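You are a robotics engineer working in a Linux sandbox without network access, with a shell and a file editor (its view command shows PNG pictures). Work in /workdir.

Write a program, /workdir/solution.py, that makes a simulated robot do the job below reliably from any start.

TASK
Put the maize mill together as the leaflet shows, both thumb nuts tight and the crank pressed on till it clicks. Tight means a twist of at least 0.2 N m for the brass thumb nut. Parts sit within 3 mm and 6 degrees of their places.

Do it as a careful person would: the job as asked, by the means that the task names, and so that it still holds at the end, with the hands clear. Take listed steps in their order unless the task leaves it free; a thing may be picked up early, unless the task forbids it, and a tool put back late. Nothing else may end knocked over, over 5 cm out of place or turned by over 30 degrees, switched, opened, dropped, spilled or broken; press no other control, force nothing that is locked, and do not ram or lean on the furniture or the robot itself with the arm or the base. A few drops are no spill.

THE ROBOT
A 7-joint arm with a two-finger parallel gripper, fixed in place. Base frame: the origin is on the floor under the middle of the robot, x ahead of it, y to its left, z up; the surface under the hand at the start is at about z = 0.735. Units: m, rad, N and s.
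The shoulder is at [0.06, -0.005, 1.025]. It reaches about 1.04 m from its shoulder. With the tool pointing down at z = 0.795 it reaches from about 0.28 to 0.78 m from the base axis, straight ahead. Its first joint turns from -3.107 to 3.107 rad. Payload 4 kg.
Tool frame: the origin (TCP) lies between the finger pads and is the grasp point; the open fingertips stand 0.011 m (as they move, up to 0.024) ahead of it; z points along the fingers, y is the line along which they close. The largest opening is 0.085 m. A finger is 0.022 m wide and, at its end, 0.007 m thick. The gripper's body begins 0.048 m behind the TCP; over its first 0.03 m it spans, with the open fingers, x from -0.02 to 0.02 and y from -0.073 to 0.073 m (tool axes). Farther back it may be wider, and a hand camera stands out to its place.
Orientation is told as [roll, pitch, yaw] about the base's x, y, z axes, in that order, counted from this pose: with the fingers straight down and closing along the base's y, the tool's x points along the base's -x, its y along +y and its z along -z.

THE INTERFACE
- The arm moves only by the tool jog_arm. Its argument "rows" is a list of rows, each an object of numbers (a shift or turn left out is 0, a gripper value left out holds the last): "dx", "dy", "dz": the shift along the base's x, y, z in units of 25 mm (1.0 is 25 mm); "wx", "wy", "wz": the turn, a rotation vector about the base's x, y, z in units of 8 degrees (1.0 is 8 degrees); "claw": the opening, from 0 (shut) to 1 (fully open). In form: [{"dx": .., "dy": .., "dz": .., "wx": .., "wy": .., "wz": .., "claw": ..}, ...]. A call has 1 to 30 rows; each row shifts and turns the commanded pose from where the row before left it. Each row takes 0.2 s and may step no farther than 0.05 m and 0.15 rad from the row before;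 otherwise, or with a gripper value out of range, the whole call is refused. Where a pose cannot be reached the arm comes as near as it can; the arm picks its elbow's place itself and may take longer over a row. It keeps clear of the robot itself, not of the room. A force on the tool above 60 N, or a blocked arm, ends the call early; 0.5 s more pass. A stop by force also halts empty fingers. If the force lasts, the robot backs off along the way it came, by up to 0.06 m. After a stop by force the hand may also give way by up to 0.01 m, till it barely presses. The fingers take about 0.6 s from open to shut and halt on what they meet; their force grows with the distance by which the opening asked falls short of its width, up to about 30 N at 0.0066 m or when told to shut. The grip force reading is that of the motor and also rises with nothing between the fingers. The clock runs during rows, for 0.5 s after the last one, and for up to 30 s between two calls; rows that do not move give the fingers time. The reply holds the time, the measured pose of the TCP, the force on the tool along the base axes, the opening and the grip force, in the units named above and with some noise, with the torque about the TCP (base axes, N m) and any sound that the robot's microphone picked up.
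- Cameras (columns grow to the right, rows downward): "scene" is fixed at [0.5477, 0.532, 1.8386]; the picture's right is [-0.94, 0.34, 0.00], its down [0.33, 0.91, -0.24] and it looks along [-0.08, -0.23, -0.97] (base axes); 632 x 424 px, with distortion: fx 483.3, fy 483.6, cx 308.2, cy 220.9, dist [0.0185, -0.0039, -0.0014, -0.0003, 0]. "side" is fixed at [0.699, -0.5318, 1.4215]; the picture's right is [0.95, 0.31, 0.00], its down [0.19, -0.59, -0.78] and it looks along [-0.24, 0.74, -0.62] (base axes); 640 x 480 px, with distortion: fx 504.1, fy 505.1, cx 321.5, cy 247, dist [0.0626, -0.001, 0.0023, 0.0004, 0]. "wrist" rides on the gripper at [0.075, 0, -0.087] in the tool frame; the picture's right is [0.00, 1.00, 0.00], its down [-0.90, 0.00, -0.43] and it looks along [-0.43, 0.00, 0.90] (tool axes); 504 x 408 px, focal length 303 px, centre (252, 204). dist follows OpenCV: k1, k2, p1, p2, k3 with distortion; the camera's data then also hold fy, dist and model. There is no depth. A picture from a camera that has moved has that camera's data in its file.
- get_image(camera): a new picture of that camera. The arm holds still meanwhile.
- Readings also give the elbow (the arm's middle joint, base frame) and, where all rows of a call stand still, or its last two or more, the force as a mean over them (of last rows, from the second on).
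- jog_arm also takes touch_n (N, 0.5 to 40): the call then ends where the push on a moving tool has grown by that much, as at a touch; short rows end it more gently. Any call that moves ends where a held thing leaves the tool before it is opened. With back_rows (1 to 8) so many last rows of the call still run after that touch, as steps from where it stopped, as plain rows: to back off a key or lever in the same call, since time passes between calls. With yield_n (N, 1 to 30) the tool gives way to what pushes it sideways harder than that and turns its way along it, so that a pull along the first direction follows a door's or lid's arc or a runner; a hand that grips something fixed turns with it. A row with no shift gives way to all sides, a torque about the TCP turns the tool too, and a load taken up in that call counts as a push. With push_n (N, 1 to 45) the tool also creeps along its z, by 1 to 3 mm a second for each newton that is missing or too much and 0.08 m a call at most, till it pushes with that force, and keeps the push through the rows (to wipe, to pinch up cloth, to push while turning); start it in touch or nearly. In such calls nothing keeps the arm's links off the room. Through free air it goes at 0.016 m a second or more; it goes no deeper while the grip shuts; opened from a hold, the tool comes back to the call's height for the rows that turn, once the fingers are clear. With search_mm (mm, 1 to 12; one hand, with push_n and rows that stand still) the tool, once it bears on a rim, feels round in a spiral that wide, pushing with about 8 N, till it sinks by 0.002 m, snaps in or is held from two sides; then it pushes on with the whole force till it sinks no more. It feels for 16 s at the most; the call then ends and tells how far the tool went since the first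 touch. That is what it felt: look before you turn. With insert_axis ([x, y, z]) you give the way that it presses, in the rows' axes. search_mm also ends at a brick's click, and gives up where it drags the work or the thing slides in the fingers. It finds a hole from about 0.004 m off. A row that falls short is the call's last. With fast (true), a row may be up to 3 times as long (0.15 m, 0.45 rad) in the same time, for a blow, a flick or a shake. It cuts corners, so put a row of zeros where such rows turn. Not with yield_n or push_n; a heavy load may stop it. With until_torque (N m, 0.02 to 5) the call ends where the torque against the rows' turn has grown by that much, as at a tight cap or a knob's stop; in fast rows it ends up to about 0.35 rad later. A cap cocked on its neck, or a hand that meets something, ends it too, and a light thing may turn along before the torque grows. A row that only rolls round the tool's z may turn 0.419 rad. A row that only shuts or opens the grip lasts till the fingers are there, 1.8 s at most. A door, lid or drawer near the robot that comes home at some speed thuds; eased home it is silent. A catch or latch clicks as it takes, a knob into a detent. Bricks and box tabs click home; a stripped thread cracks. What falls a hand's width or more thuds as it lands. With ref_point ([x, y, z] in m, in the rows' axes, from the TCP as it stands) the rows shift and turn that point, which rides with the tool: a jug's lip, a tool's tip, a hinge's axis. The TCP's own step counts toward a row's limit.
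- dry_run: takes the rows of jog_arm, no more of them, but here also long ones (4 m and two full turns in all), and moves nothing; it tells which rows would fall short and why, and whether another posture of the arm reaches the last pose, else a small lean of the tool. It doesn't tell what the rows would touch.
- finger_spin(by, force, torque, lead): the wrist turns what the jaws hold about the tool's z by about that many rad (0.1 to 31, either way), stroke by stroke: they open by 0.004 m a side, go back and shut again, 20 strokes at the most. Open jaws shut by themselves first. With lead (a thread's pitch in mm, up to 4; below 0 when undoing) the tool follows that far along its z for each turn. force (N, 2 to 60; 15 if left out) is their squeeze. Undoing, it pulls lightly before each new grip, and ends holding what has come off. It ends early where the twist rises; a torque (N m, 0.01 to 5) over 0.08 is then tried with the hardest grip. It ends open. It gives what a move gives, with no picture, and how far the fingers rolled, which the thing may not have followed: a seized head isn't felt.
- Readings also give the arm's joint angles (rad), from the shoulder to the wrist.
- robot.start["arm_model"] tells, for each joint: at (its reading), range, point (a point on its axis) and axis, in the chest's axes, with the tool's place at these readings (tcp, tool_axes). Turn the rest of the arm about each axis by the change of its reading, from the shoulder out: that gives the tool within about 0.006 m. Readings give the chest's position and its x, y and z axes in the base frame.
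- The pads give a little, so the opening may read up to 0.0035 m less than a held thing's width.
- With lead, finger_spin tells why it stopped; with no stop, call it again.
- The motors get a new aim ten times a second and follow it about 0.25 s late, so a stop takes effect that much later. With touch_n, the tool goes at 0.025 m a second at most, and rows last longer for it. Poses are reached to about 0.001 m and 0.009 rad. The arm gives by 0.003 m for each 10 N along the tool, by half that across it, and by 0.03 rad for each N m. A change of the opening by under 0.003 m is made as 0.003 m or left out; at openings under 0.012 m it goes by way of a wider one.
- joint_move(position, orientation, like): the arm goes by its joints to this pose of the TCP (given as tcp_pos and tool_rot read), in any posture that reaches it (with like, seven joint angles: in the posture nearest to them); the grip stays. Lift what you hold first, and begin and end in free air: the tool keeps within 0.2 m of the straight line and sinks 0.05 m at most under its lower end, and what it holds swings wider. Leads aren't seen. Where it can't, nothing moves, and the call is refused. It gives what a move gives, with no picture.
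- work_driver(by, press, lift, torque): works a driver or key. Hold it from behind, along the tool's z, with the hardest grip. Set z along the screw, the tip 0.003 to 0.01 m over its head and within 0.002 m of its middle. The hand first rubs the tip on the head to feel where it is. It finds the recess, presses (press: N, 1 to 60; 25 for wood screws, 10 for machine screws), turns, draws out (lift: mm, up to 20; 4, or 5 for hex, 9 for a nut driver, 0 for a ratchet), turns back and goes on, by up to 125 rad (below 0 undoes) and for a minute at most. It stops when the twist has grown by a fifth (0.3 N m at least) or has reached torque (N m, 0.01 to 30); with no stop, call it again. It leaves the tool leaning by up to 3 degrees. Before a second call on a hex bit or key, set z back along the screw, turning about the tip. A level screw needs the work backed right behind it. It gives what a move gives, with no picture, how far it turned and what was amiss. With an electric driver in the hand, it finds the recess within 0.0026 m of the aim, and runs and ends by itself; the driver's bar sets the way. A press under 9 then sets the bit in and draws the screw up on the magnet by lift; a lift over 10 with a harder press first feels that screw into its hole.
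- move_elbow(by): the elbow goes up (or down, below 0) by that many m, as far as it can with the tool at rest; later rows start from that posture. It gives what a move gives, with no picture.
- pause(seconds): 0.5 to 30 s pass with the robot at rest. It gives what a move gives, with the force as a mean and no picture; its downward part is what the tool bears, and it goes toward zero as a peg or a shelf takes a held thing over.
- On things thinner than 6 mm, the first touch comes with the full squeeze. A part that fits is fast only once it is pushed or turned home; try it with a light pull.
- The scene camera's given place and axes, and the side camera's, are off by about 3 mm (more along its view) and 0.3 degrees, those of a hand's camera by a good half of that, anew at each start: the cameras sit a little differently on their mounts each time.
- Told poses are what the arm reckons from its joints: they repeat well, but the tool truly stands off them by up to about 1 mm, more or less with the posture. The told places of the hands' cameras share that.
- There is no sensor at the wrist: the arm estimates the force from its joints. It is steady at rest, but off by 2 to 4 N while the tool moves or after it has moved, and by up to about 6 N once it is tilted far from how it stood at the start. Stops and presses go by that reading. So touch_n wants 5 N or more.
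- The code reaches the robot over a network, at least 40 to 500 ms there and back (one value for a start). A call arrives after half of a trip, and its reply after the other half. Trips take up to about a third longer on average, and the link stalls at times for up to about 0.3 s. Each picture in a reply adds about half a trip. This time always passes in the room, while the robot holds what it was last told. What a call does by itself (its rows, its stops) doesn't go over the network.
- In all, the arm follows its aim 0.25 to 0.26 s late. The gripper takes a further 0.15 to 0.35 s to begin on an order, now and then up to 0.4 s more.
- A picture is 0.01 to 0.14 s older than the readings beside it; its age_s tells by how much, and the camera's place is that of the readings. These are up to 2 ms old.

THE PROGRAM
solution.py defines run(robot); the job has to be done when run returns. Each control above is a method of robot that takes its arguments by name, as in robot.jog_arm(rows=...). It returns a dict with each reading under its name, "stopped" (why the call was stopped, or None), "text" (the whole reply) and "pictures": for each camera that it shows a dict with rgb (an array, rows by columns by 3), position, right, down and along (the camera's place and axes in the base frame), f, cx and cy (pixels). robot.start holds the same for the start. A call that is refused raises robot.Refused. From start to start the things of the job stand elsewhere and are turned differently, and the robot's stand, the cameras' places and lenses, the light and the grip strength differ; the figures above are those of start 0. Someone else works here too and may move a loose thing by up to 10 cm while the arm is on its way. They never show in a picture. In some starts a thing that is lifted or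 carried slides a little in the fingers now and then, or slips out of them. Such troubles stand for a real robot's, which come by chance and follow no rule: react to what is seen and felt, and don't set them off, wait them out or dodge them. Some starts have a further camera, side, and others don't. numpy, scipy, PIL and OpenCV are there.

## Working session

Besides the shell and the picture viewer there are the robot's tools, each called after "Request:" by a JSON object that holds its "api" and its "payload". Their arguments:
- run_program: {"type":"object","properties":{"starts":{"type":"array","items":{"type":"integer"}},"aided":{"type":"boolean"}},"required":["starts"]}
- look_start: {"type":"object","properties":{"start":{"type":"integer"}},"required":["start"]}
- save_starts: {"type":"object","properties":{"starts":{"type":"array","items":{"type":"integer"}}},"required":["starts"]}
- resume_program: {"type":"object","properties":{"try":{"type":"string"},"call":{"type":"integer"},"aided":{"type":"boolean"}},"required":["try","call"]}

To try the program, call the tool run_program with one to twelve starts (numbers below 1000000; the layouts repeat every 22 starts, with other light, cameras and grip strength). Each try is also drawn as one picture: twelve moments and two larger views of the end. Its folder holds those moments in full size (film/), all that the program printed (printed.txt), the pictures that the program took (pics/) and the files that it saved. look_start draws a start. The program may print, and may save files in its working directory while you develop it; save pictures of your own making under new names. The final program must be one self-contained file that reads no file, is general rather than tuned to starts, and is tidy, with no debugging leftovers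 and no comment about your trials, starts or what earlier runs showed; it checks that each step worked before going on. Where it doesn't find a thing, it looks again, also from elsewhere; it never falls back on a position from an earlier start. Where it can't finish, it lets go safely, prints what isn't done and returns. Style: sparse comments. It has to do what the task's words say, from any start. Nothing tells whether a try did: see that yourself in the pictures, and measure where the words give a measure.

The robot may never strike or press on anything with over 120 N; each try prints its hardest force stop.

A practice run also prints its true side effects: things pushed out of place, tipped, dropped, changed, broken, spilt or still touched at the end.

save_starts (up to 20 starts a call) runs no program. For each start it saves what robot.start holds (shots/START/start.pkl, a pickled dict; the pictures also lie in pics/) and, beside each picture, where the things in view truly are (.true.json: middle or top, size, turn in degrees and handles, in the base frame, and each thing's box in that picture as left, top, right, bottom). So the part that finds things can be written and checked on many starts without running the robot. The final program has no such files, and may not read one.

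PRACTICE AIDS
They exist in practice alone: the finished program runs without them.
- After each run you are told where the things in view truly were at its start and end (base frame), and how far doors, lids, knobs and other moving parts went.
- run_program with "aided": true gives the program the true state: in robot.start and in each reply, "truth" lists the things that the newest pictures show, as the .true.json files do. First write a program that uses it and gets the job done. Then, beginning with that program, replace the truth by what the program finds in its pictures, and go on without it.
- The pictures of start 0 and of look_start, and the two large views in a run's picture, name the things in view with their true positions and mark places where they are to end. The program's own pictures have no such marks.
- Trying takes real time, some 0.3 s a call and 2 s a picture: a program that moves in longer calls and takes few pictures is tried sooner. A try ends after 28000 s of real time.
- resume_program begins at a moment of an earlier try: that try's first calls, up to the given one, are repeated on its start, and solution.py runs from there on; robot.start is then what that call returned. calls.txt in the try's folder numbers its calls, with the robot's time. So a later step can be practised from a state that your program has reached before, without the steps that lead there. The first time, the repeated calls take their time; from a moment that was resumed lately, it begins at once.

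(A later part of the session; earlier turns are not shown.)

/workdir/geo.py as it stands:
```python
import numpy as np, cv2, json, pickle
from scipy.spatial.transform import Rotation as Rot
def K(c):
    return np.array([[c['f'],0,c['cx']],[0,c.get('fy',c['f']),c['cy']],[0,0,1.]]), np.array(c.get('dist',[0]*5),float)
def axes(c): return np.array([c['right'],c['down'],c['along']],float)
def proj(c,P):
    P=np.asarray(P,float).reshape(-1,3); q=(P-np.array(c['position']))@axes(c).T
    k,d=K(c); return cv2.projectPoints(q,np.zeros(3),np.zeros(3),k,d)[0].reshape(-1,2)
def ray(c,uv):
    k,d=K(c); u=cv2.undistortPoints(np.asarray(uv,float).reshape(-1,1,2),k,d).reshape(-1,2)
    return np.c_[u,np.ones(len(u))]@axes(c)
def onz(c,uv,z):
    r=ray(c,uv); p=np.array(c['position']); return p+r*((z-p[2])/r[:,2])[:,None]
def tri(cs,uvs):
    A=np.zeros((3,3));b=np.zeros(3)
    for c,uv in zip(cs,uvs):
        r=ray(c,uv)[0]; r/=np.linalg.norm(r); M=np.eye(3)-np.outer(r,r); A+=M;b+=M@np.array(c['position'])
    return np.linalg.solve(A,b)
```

View /workdir/v/a.png

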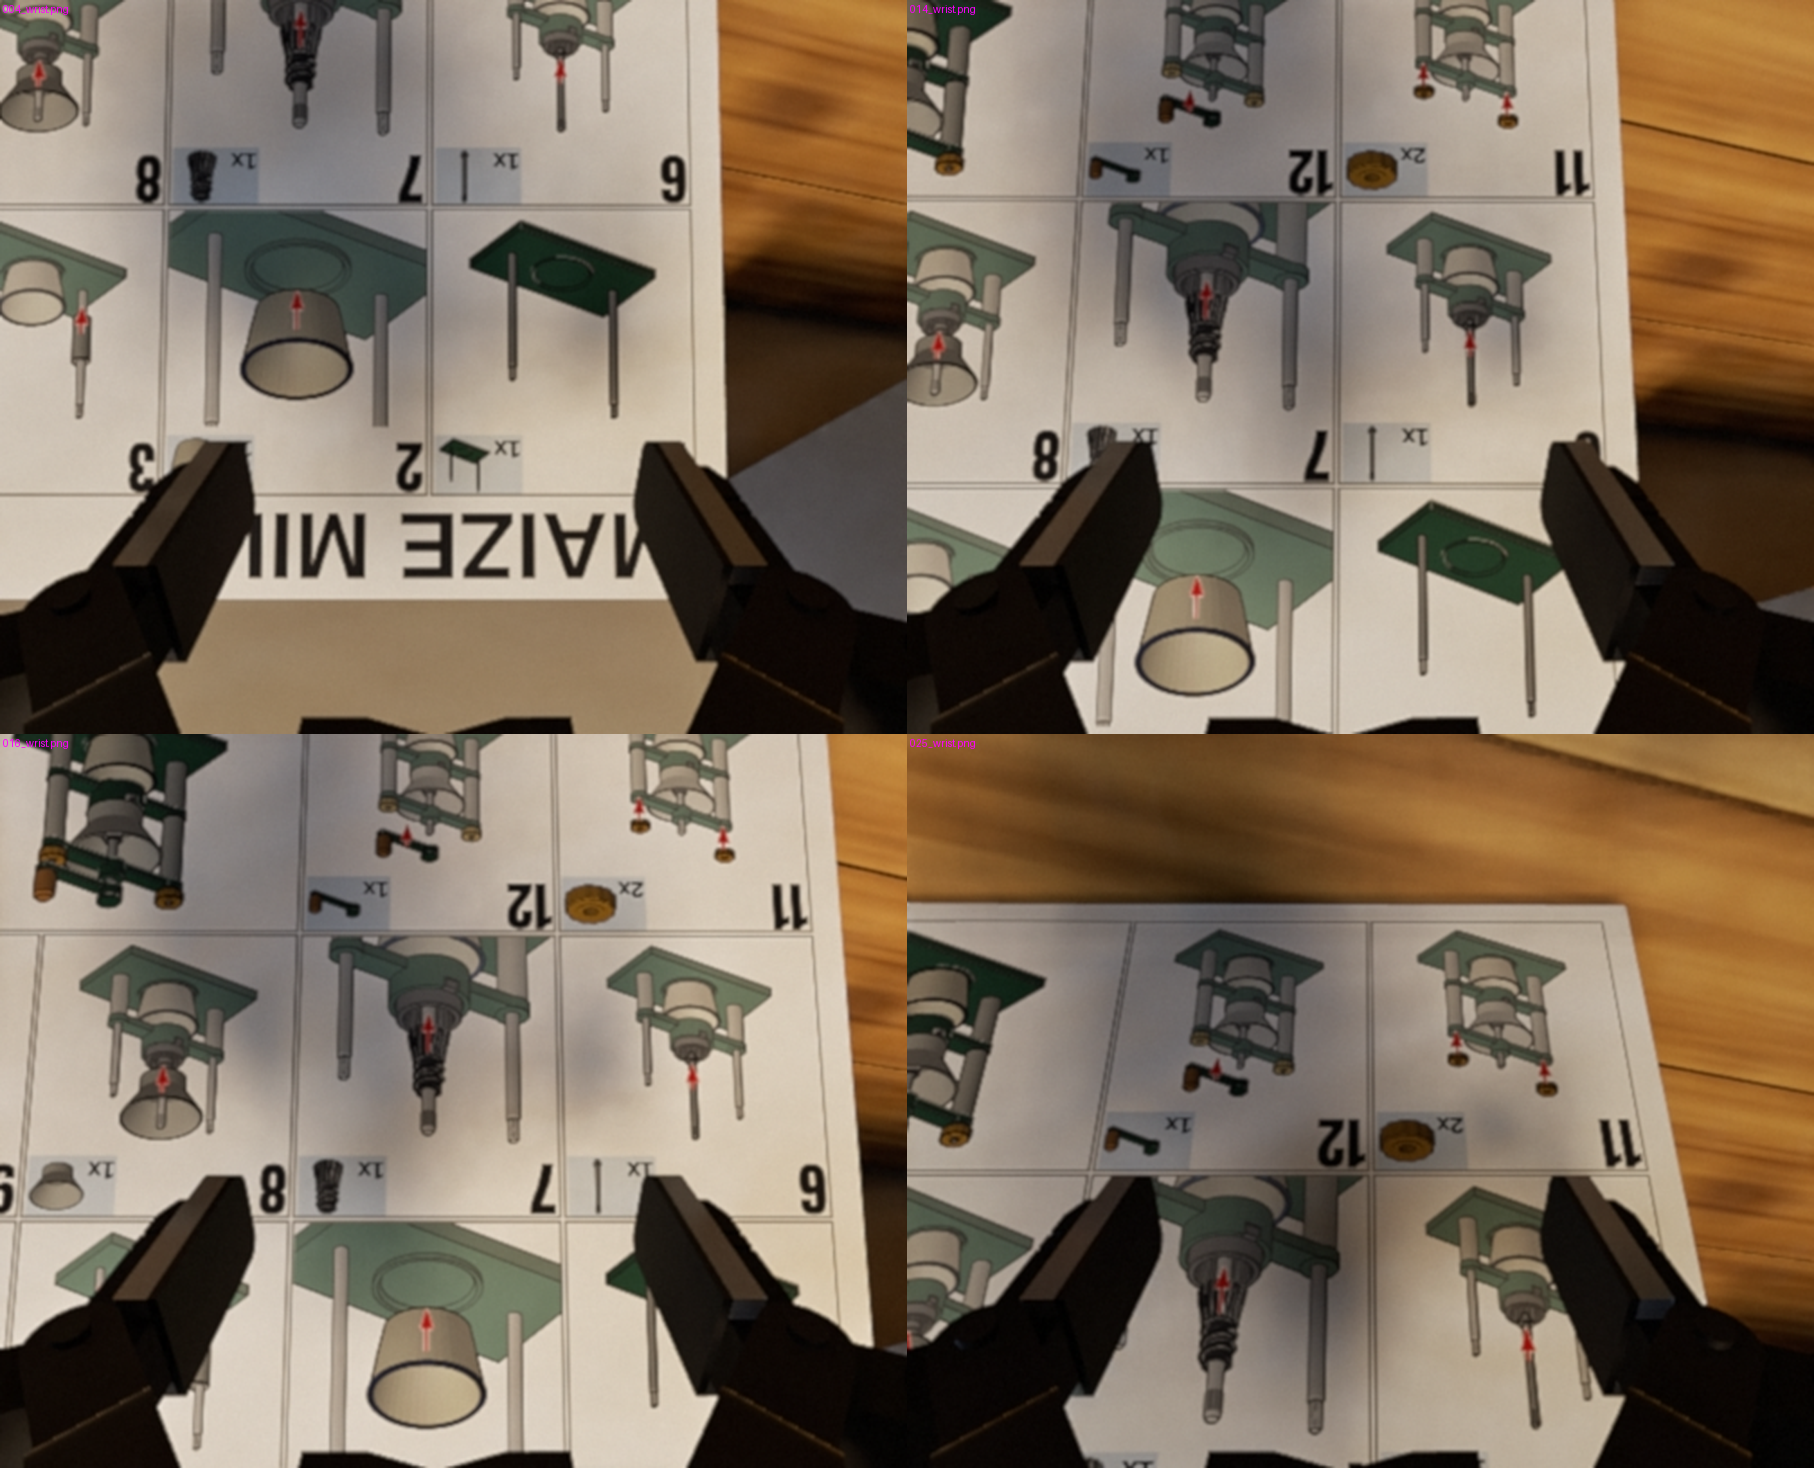

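View /workdir/v/b.png

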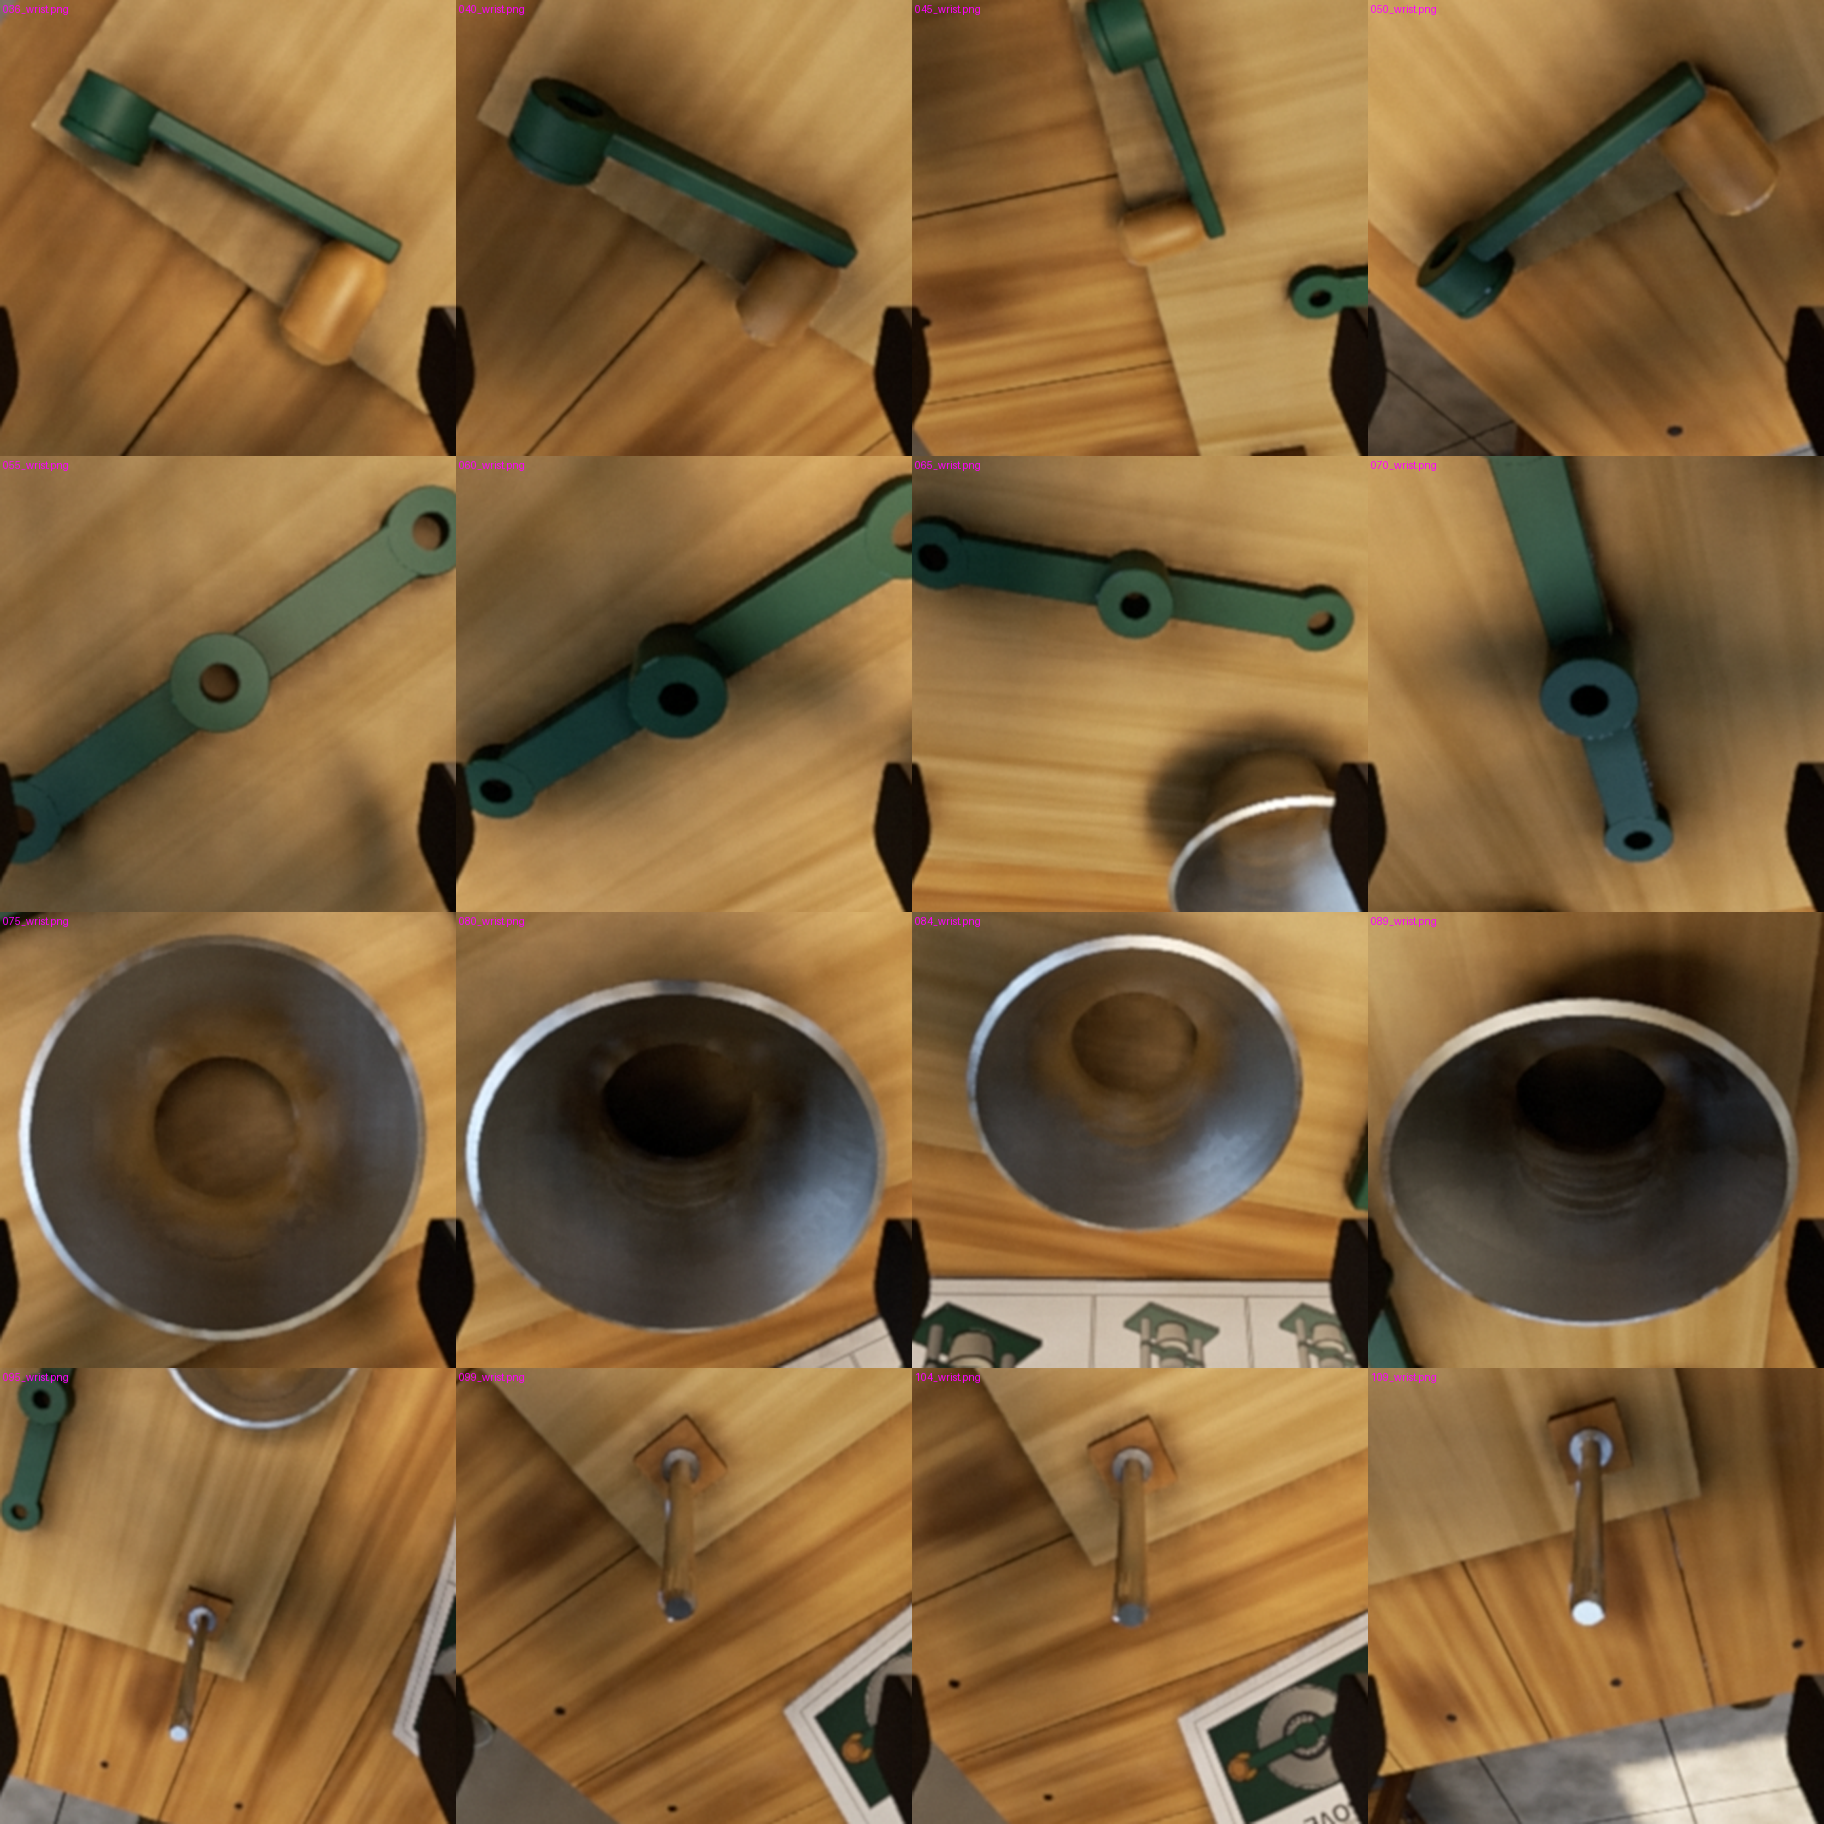

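View /workdir/v/c.png

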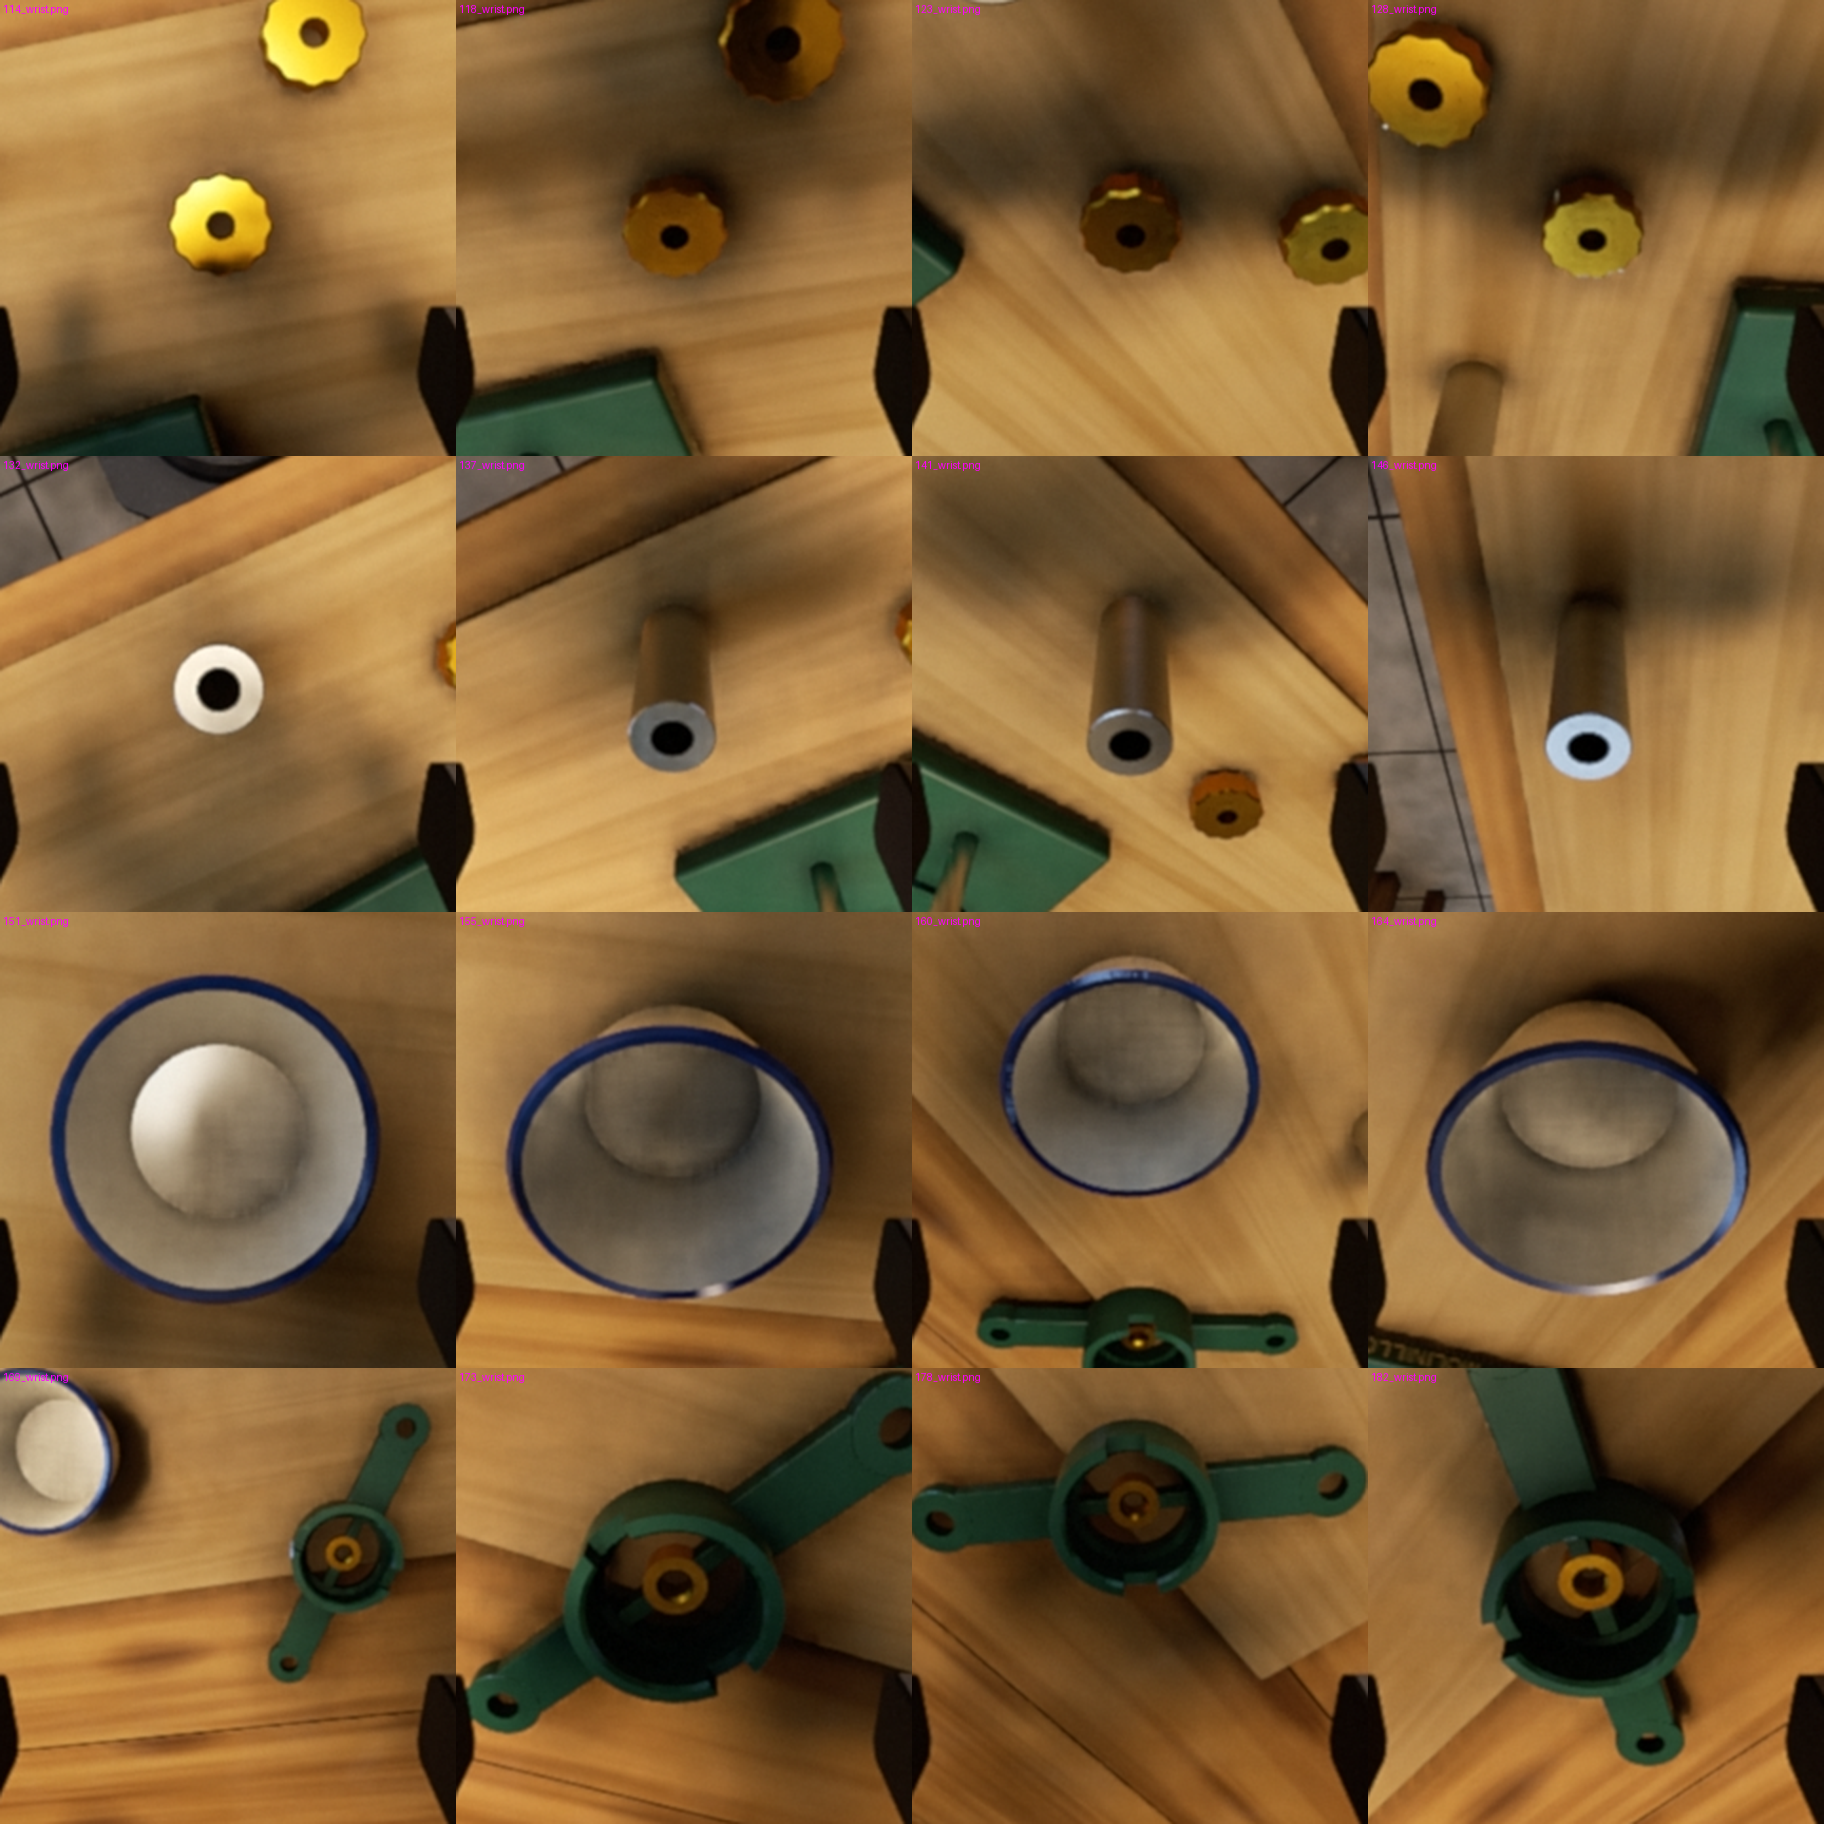

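View /workdir/v/d.png

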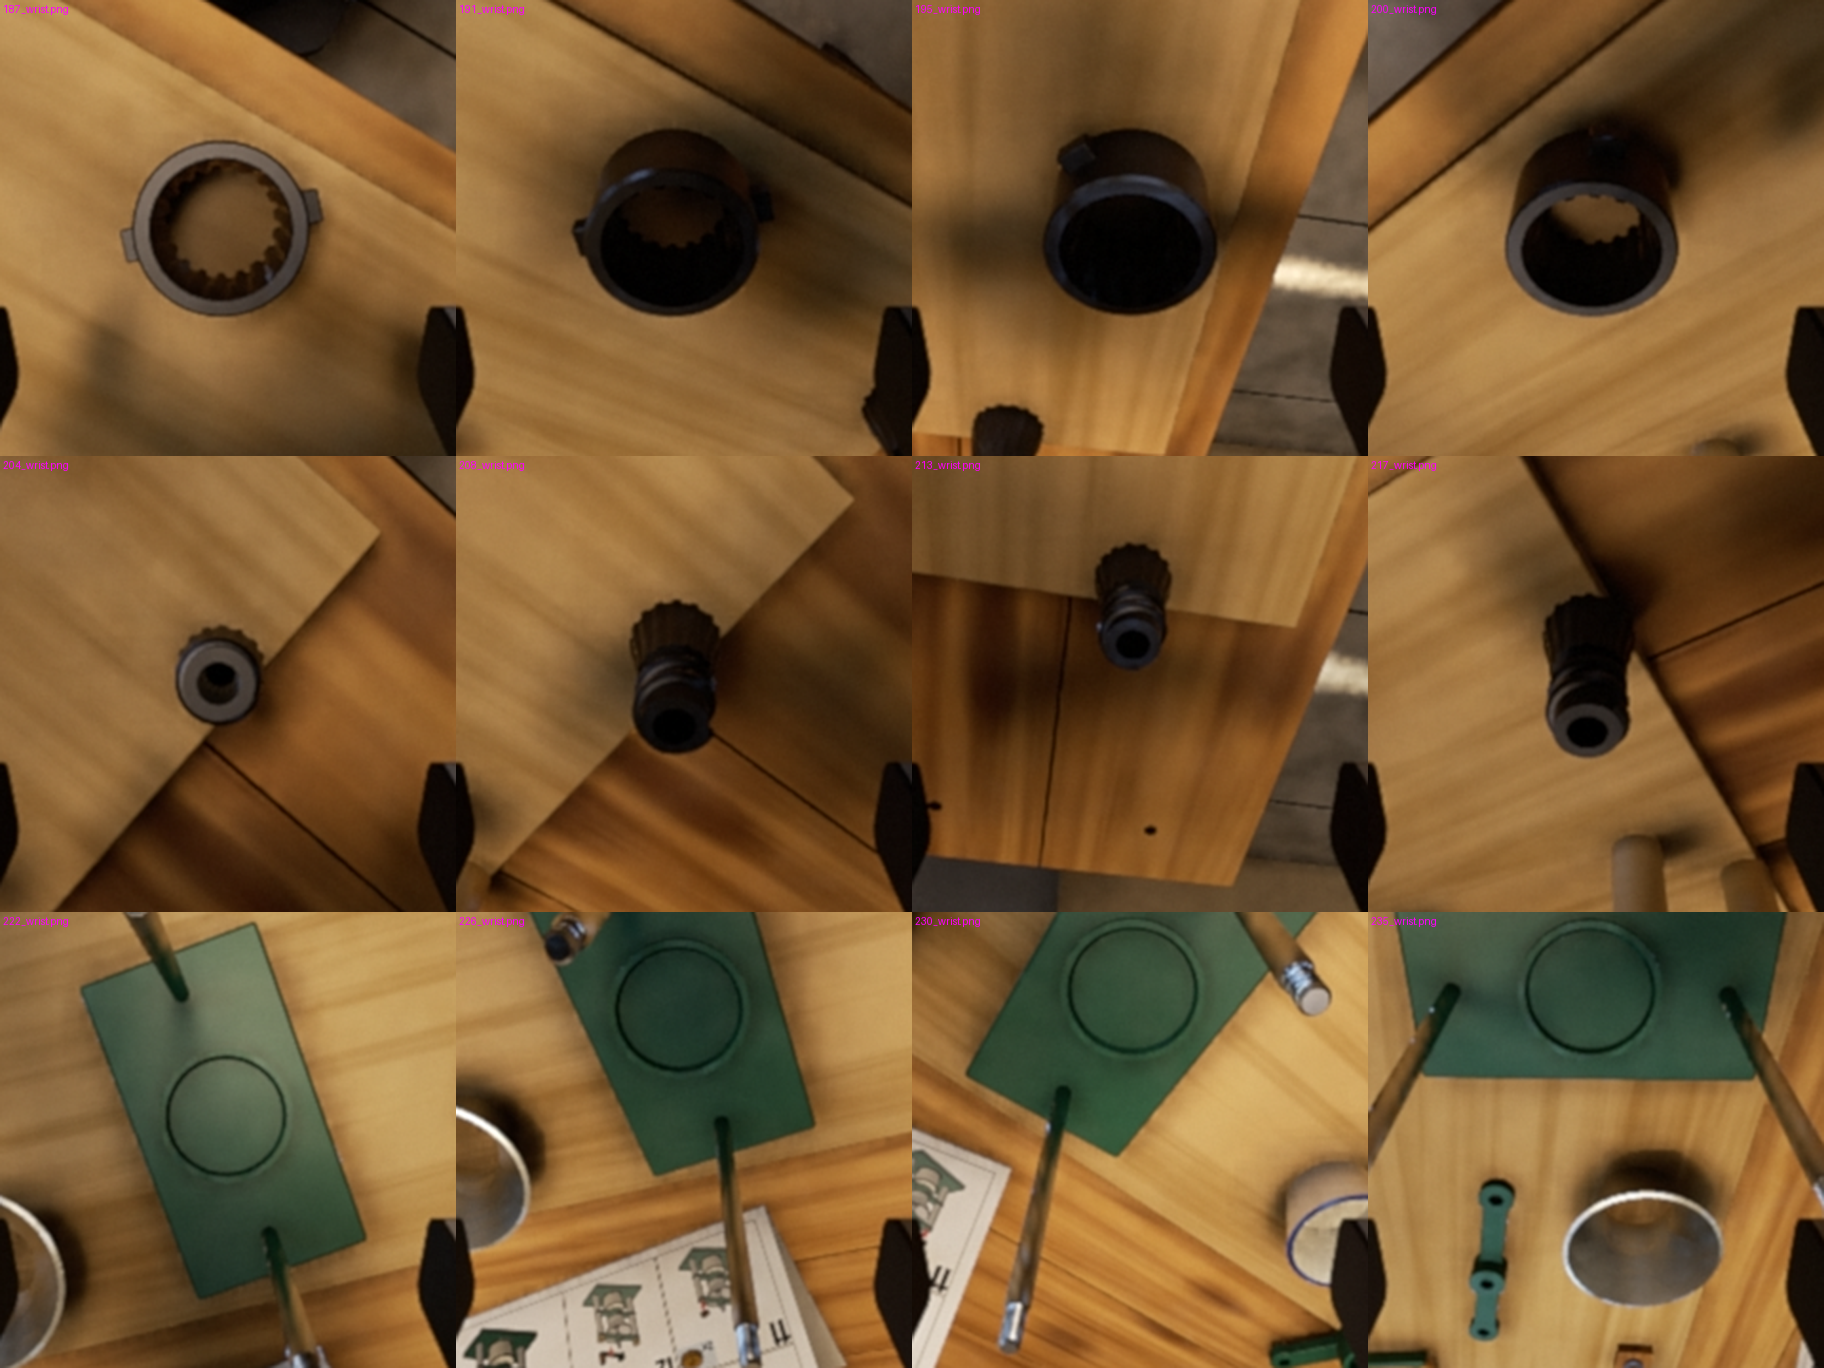

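```bash
cd /workdir; which gcc g++ cc clang; python3 -c "
from PIL import Image
import numpy as np
def cr(n,box,s,g=1,rot=0):
    im=Image.open(f'runs/003_start0/pics/{n}_wrist.png').convert('RGB').crop(box)
    im=im.resize((int(im.width*s),int(im.height*s)),Image.BICUBIC)
    im=Image.fromarray((255*(np.array(im)/255)**g).astype('uint8'))
    return im.rotate(rot)
L=[cr('040',(150,115,230,195),6,0.5),cr('109',(218,183,278,243),8),cr('104',(218,183,278,243),8),cr('230',(290,85,370,165),6),
cr('204',(218,170,278,230),8,0.5),cr('182',(190,140,310,260),4,0.5),cr('173',(180,130,310,260),3.7,0.5),cr('195',(190,140,310,260),4,0.5),
cr('016',(5,0,125,120),4,0.8,180),cr('016',(190,110,290,230),4,0.8,180),cr('016',(195,10,285,100),5.3,0.8,180),cr('016',(10,110,150,250),3.4,0.8,180)]
W=Image.new('RGB',(480*4,480*3))
for i,im in enumerate(L): W.paste(im,(480*(i%4),480*(i//4)))
W.save('v/a.png')
L=[Image.open(f'shots/{s}/pics/000_side.png') for s in (1,2,5,12,14,16)]
W=Image.new('RGB',(640*3,480*2))
for i,im in enumerate(L): W.paste(im,(640*(i%3),480*(i//3)))
W.save('v/b.png')
"
```

```text
which: no gcc in (/usr/local/sbin:/usr/local/bin:/usr/sbin:/usr/bin:/sbin:/bin)
which: no g++ in (/usr/local/sbin:/usr/local/bin:/usr/sbin:/usr/bin:/sbin:/bin)
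which: no cc in (/usr/local/sbin:/usr/local/bin:/usr/sbin:/usr/bin:/sbin:/bin)
which: no clang in (/usr/local/sbin:/usr/local/bin:/usr/sbin:/usr/bin:/sbin:/bin)
```

View /workdir/v/a.png

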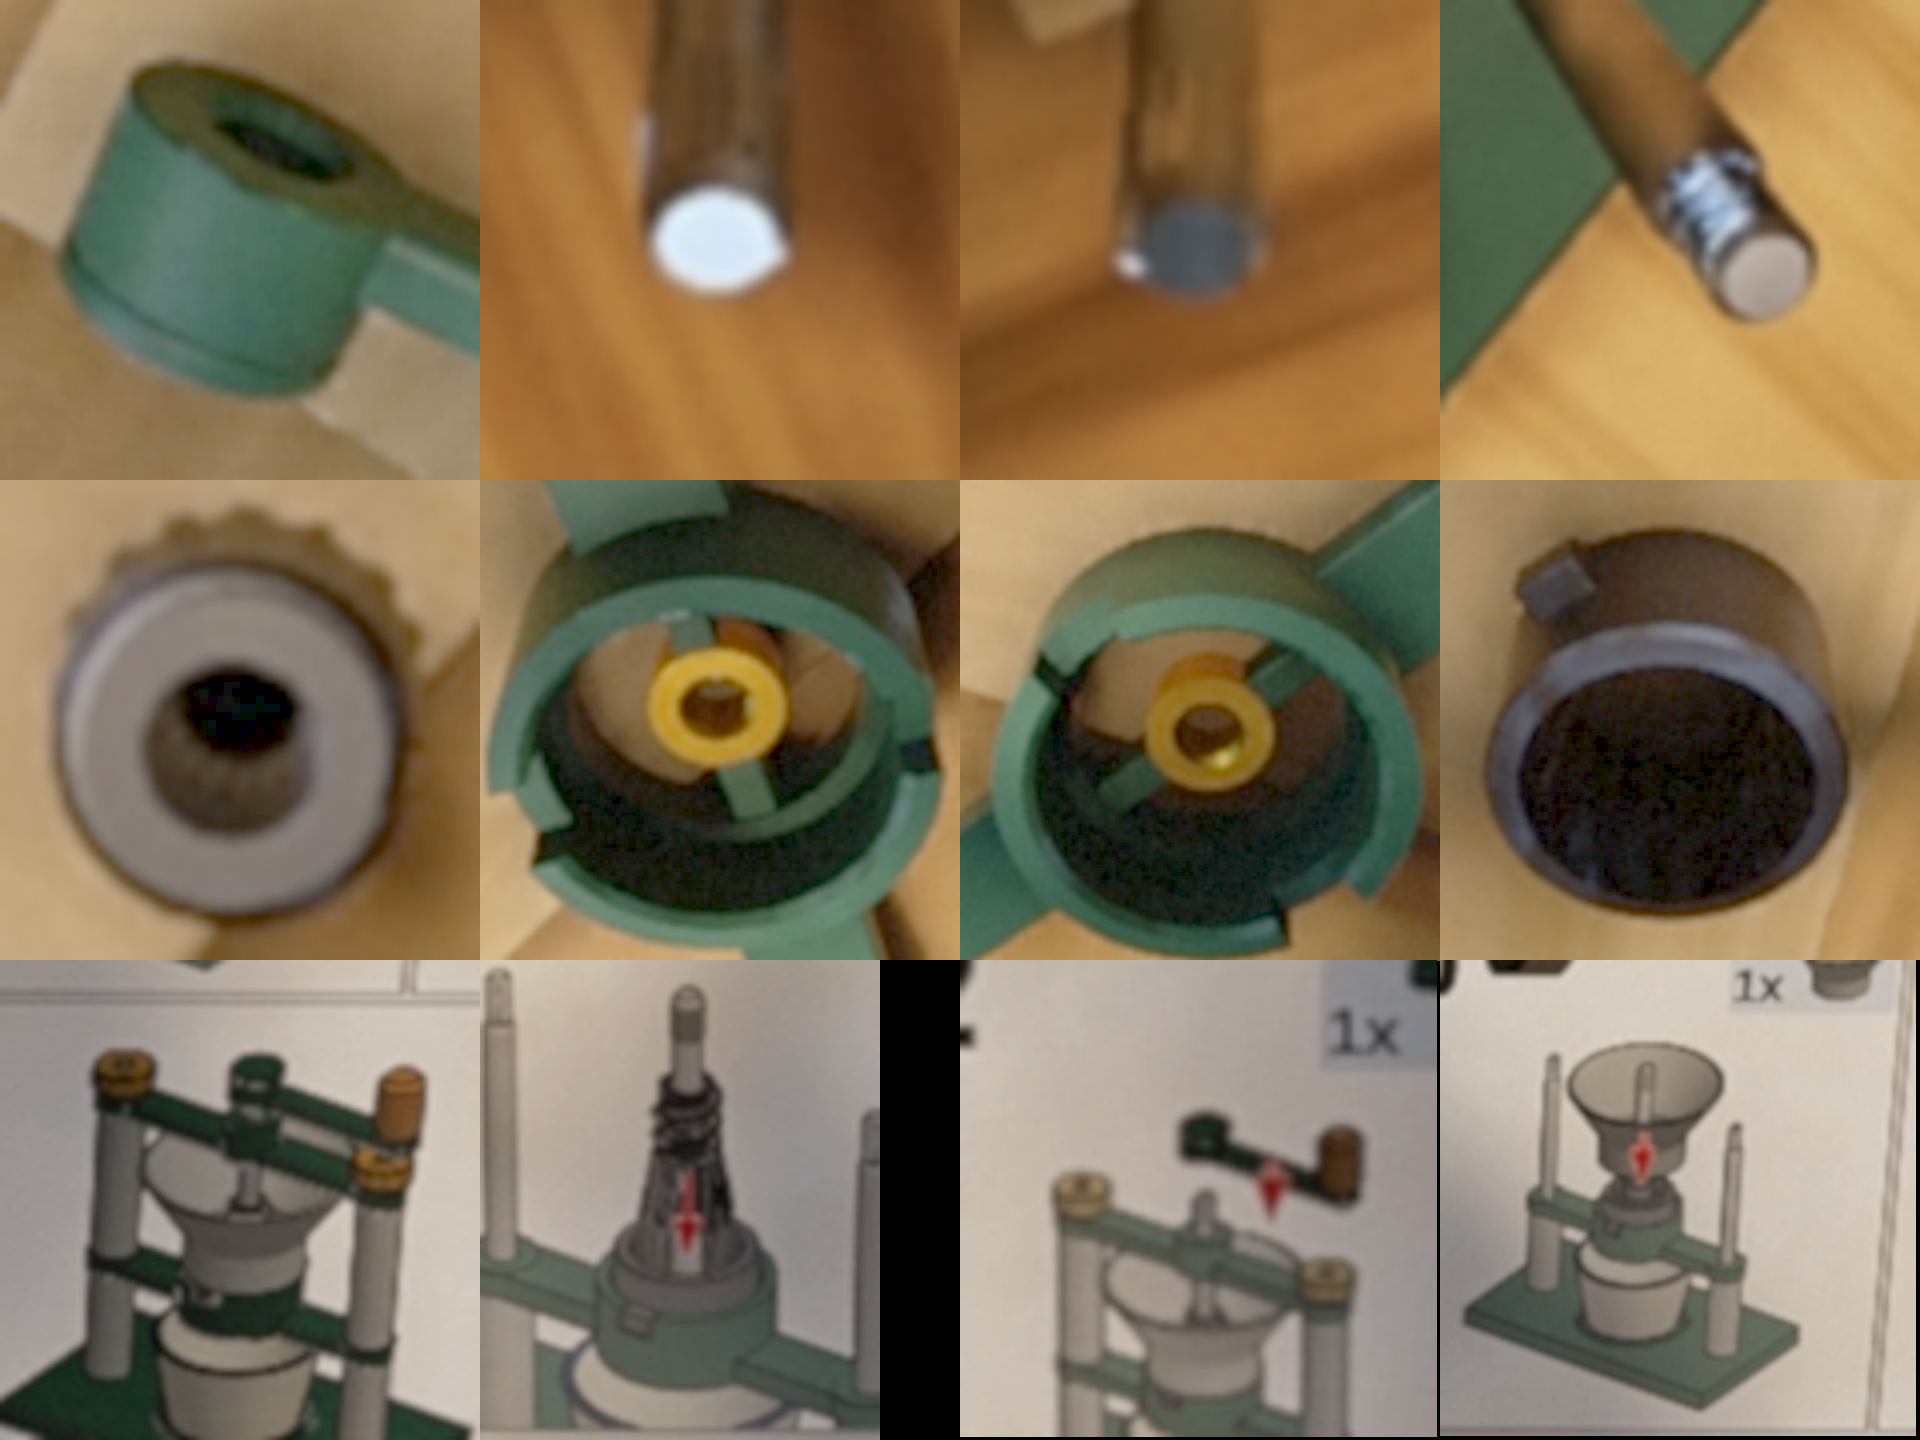

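View /workdir/v/b.png

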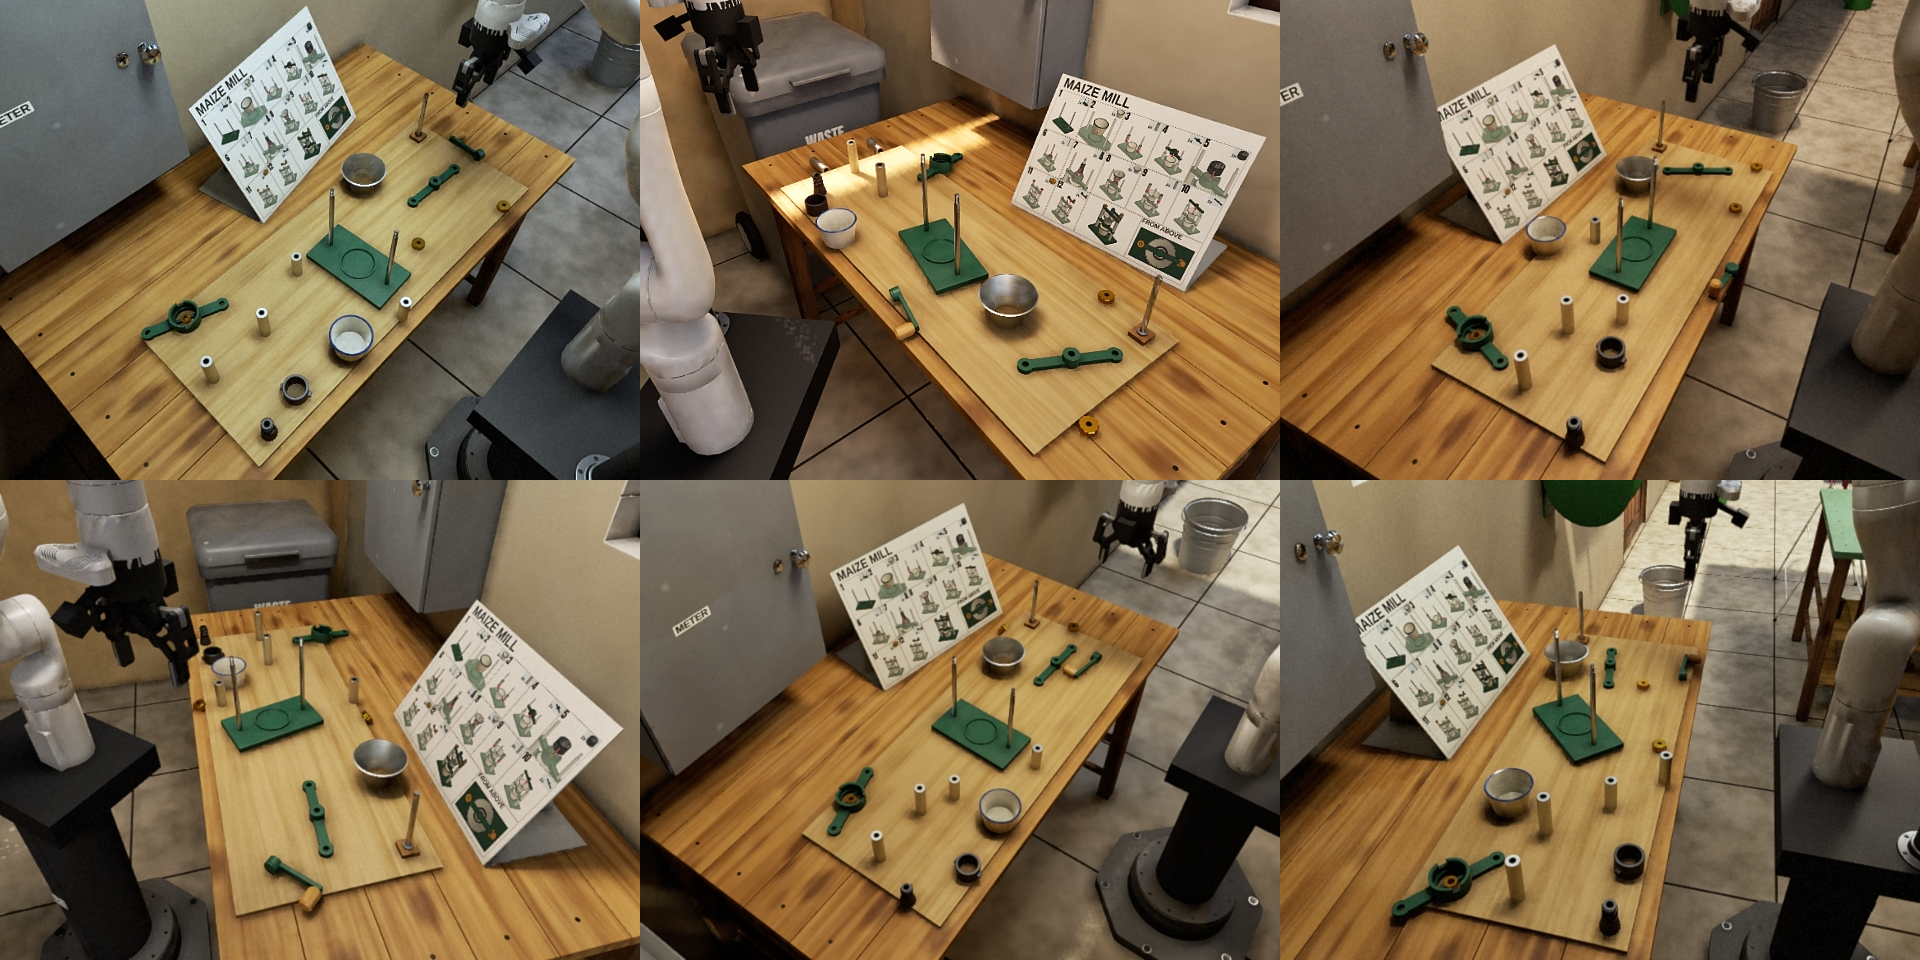

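```bash
cd /workdir; python3 -c "
from PIL import Image
import numpy as np, pickle
from geo import *
ims=[np.array(Image.open(f'shots/{s}/pics/000_wrist.png').convert('RGB')).astype(float) for s in range(40)]
m=np.mean(ims,0)
a=Image.fromarray((255*(m[220:]/255)**0.5).astype('uint8')).resize((504*3,188*3),Image.BICUBIC)
b=Image.fromarray((255*(ims[3][220:]/255)**0.5).astype('uint8')).resize((504*3,188*3),Image.BICUBIC)
W=Image.new('RGB',(1512,1128));W.paste(a,(0,0));W.paste(b,(0,564));W.save('v/a.png')
R0=np.diag([-1.,1,-1])
for s in range(0,40,6):
    d=pickle.load(open(f'shots/{s}/start.pkl','rb')); c=d['pictures']['wrist']
    print(R0.T@(c['position']-np.array(d['tcp_pos'])), (axes(c)@R0).round(4).tolist(), d['finger_gap'], d['joint angles'], d['arm_model']['point'][0:2])
"
```

```text
[ 0.0743  0.     -0.0875] [[0.0004, 1.0, -0.0004], [-0.9027, 0.0002, -0.4303], [-0.4303, 0.0006, 0.9027]] 0.0852 [0.068, 0.497, -0.6, 1.398, 0.281, 1.332, 2.464] [[0.06, 0.0, -0.1284], [0.0604, -0.0054, 0.0]]
[ 7.57e-02 -1.00e-04 -8.72e-02] [[-0.0016, 1.0, 0.0], [-0.9022, -0.0014, -0.4313], [-0.4313, -0.0007, 0.9022]] 0.0851 [-0.105, 0.483, 0.658, 1.319, -0.291, 1.433, -2.396] [[0.06, 0.0, -0.1284], [0.0594, -0.0053, 0.0]]
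[ 0.0754  0.001  -0.0872] [[0.0005, 1.0, 0.0005], [-0.9033, 0.0006, -0.4291], [-0.4291, -0.0002, 0.9033]] 0.0852 [-1.721, 0.161, 0.005, 1.508, -0.002, 1.471, -1.415] [[0.06, 0.0, -0.1284], [0.0547, 0.0008, 0.0]]
[ 0.0757 -0.0006 -0.0877] [[-0.0005, 1.0, -0.0009], [-0.903, -0.0009, -0.4295], [-0.4295, 0.0005, 0.903]] 0.0853 [-0.801, 0.248, 0.0, 1.417, 0.0, 1.478, -2.34] [[0.06, 0.0, -0.1284], [0.0561, -0.0037, 0.0]]
[ 0.075   0.0006 -0.0872] [[0.0002, 1.0, -0.0001], [-0.9018, 0.0001, -0.4321], [-0.4321, 0.0002, 0.9018]] 0.0851 [-0.452, 0.333, -0.981, 1.435, 0.276, 1.517, 2.625] [[0.06, 0.0, -0.1284], [0.0576, -0.0048, 0.0]]
[ 0.0758  0.0002 -0.0874] [[0.0007, 1.0, 0.0011], [-0.9031, 0.0011, -0.4293], [-0.4293, -0.0007, 0.9031]] 0.0851 [1.302, 0.332, 0.01, 1.508, -0.003, 1.304, 1.85] [[0.06, 0.0, -0.1284], [0.0652, -0.0014, 0.0]]
[ 0.0753  0.0013 -0.0871] [[0.0012, 1.0, 0.0012], [-0.9025, 0.0016, -0.4308], [-0.4308, -0.0006, 0.9025]] 0.0853 [-0.646, 0.33, 0.152, 1.518, -0.051, 1.297, -2.339] [[0.06, 0.0, -0.1284], [0.0568, -0.0043, 0.0]]
```

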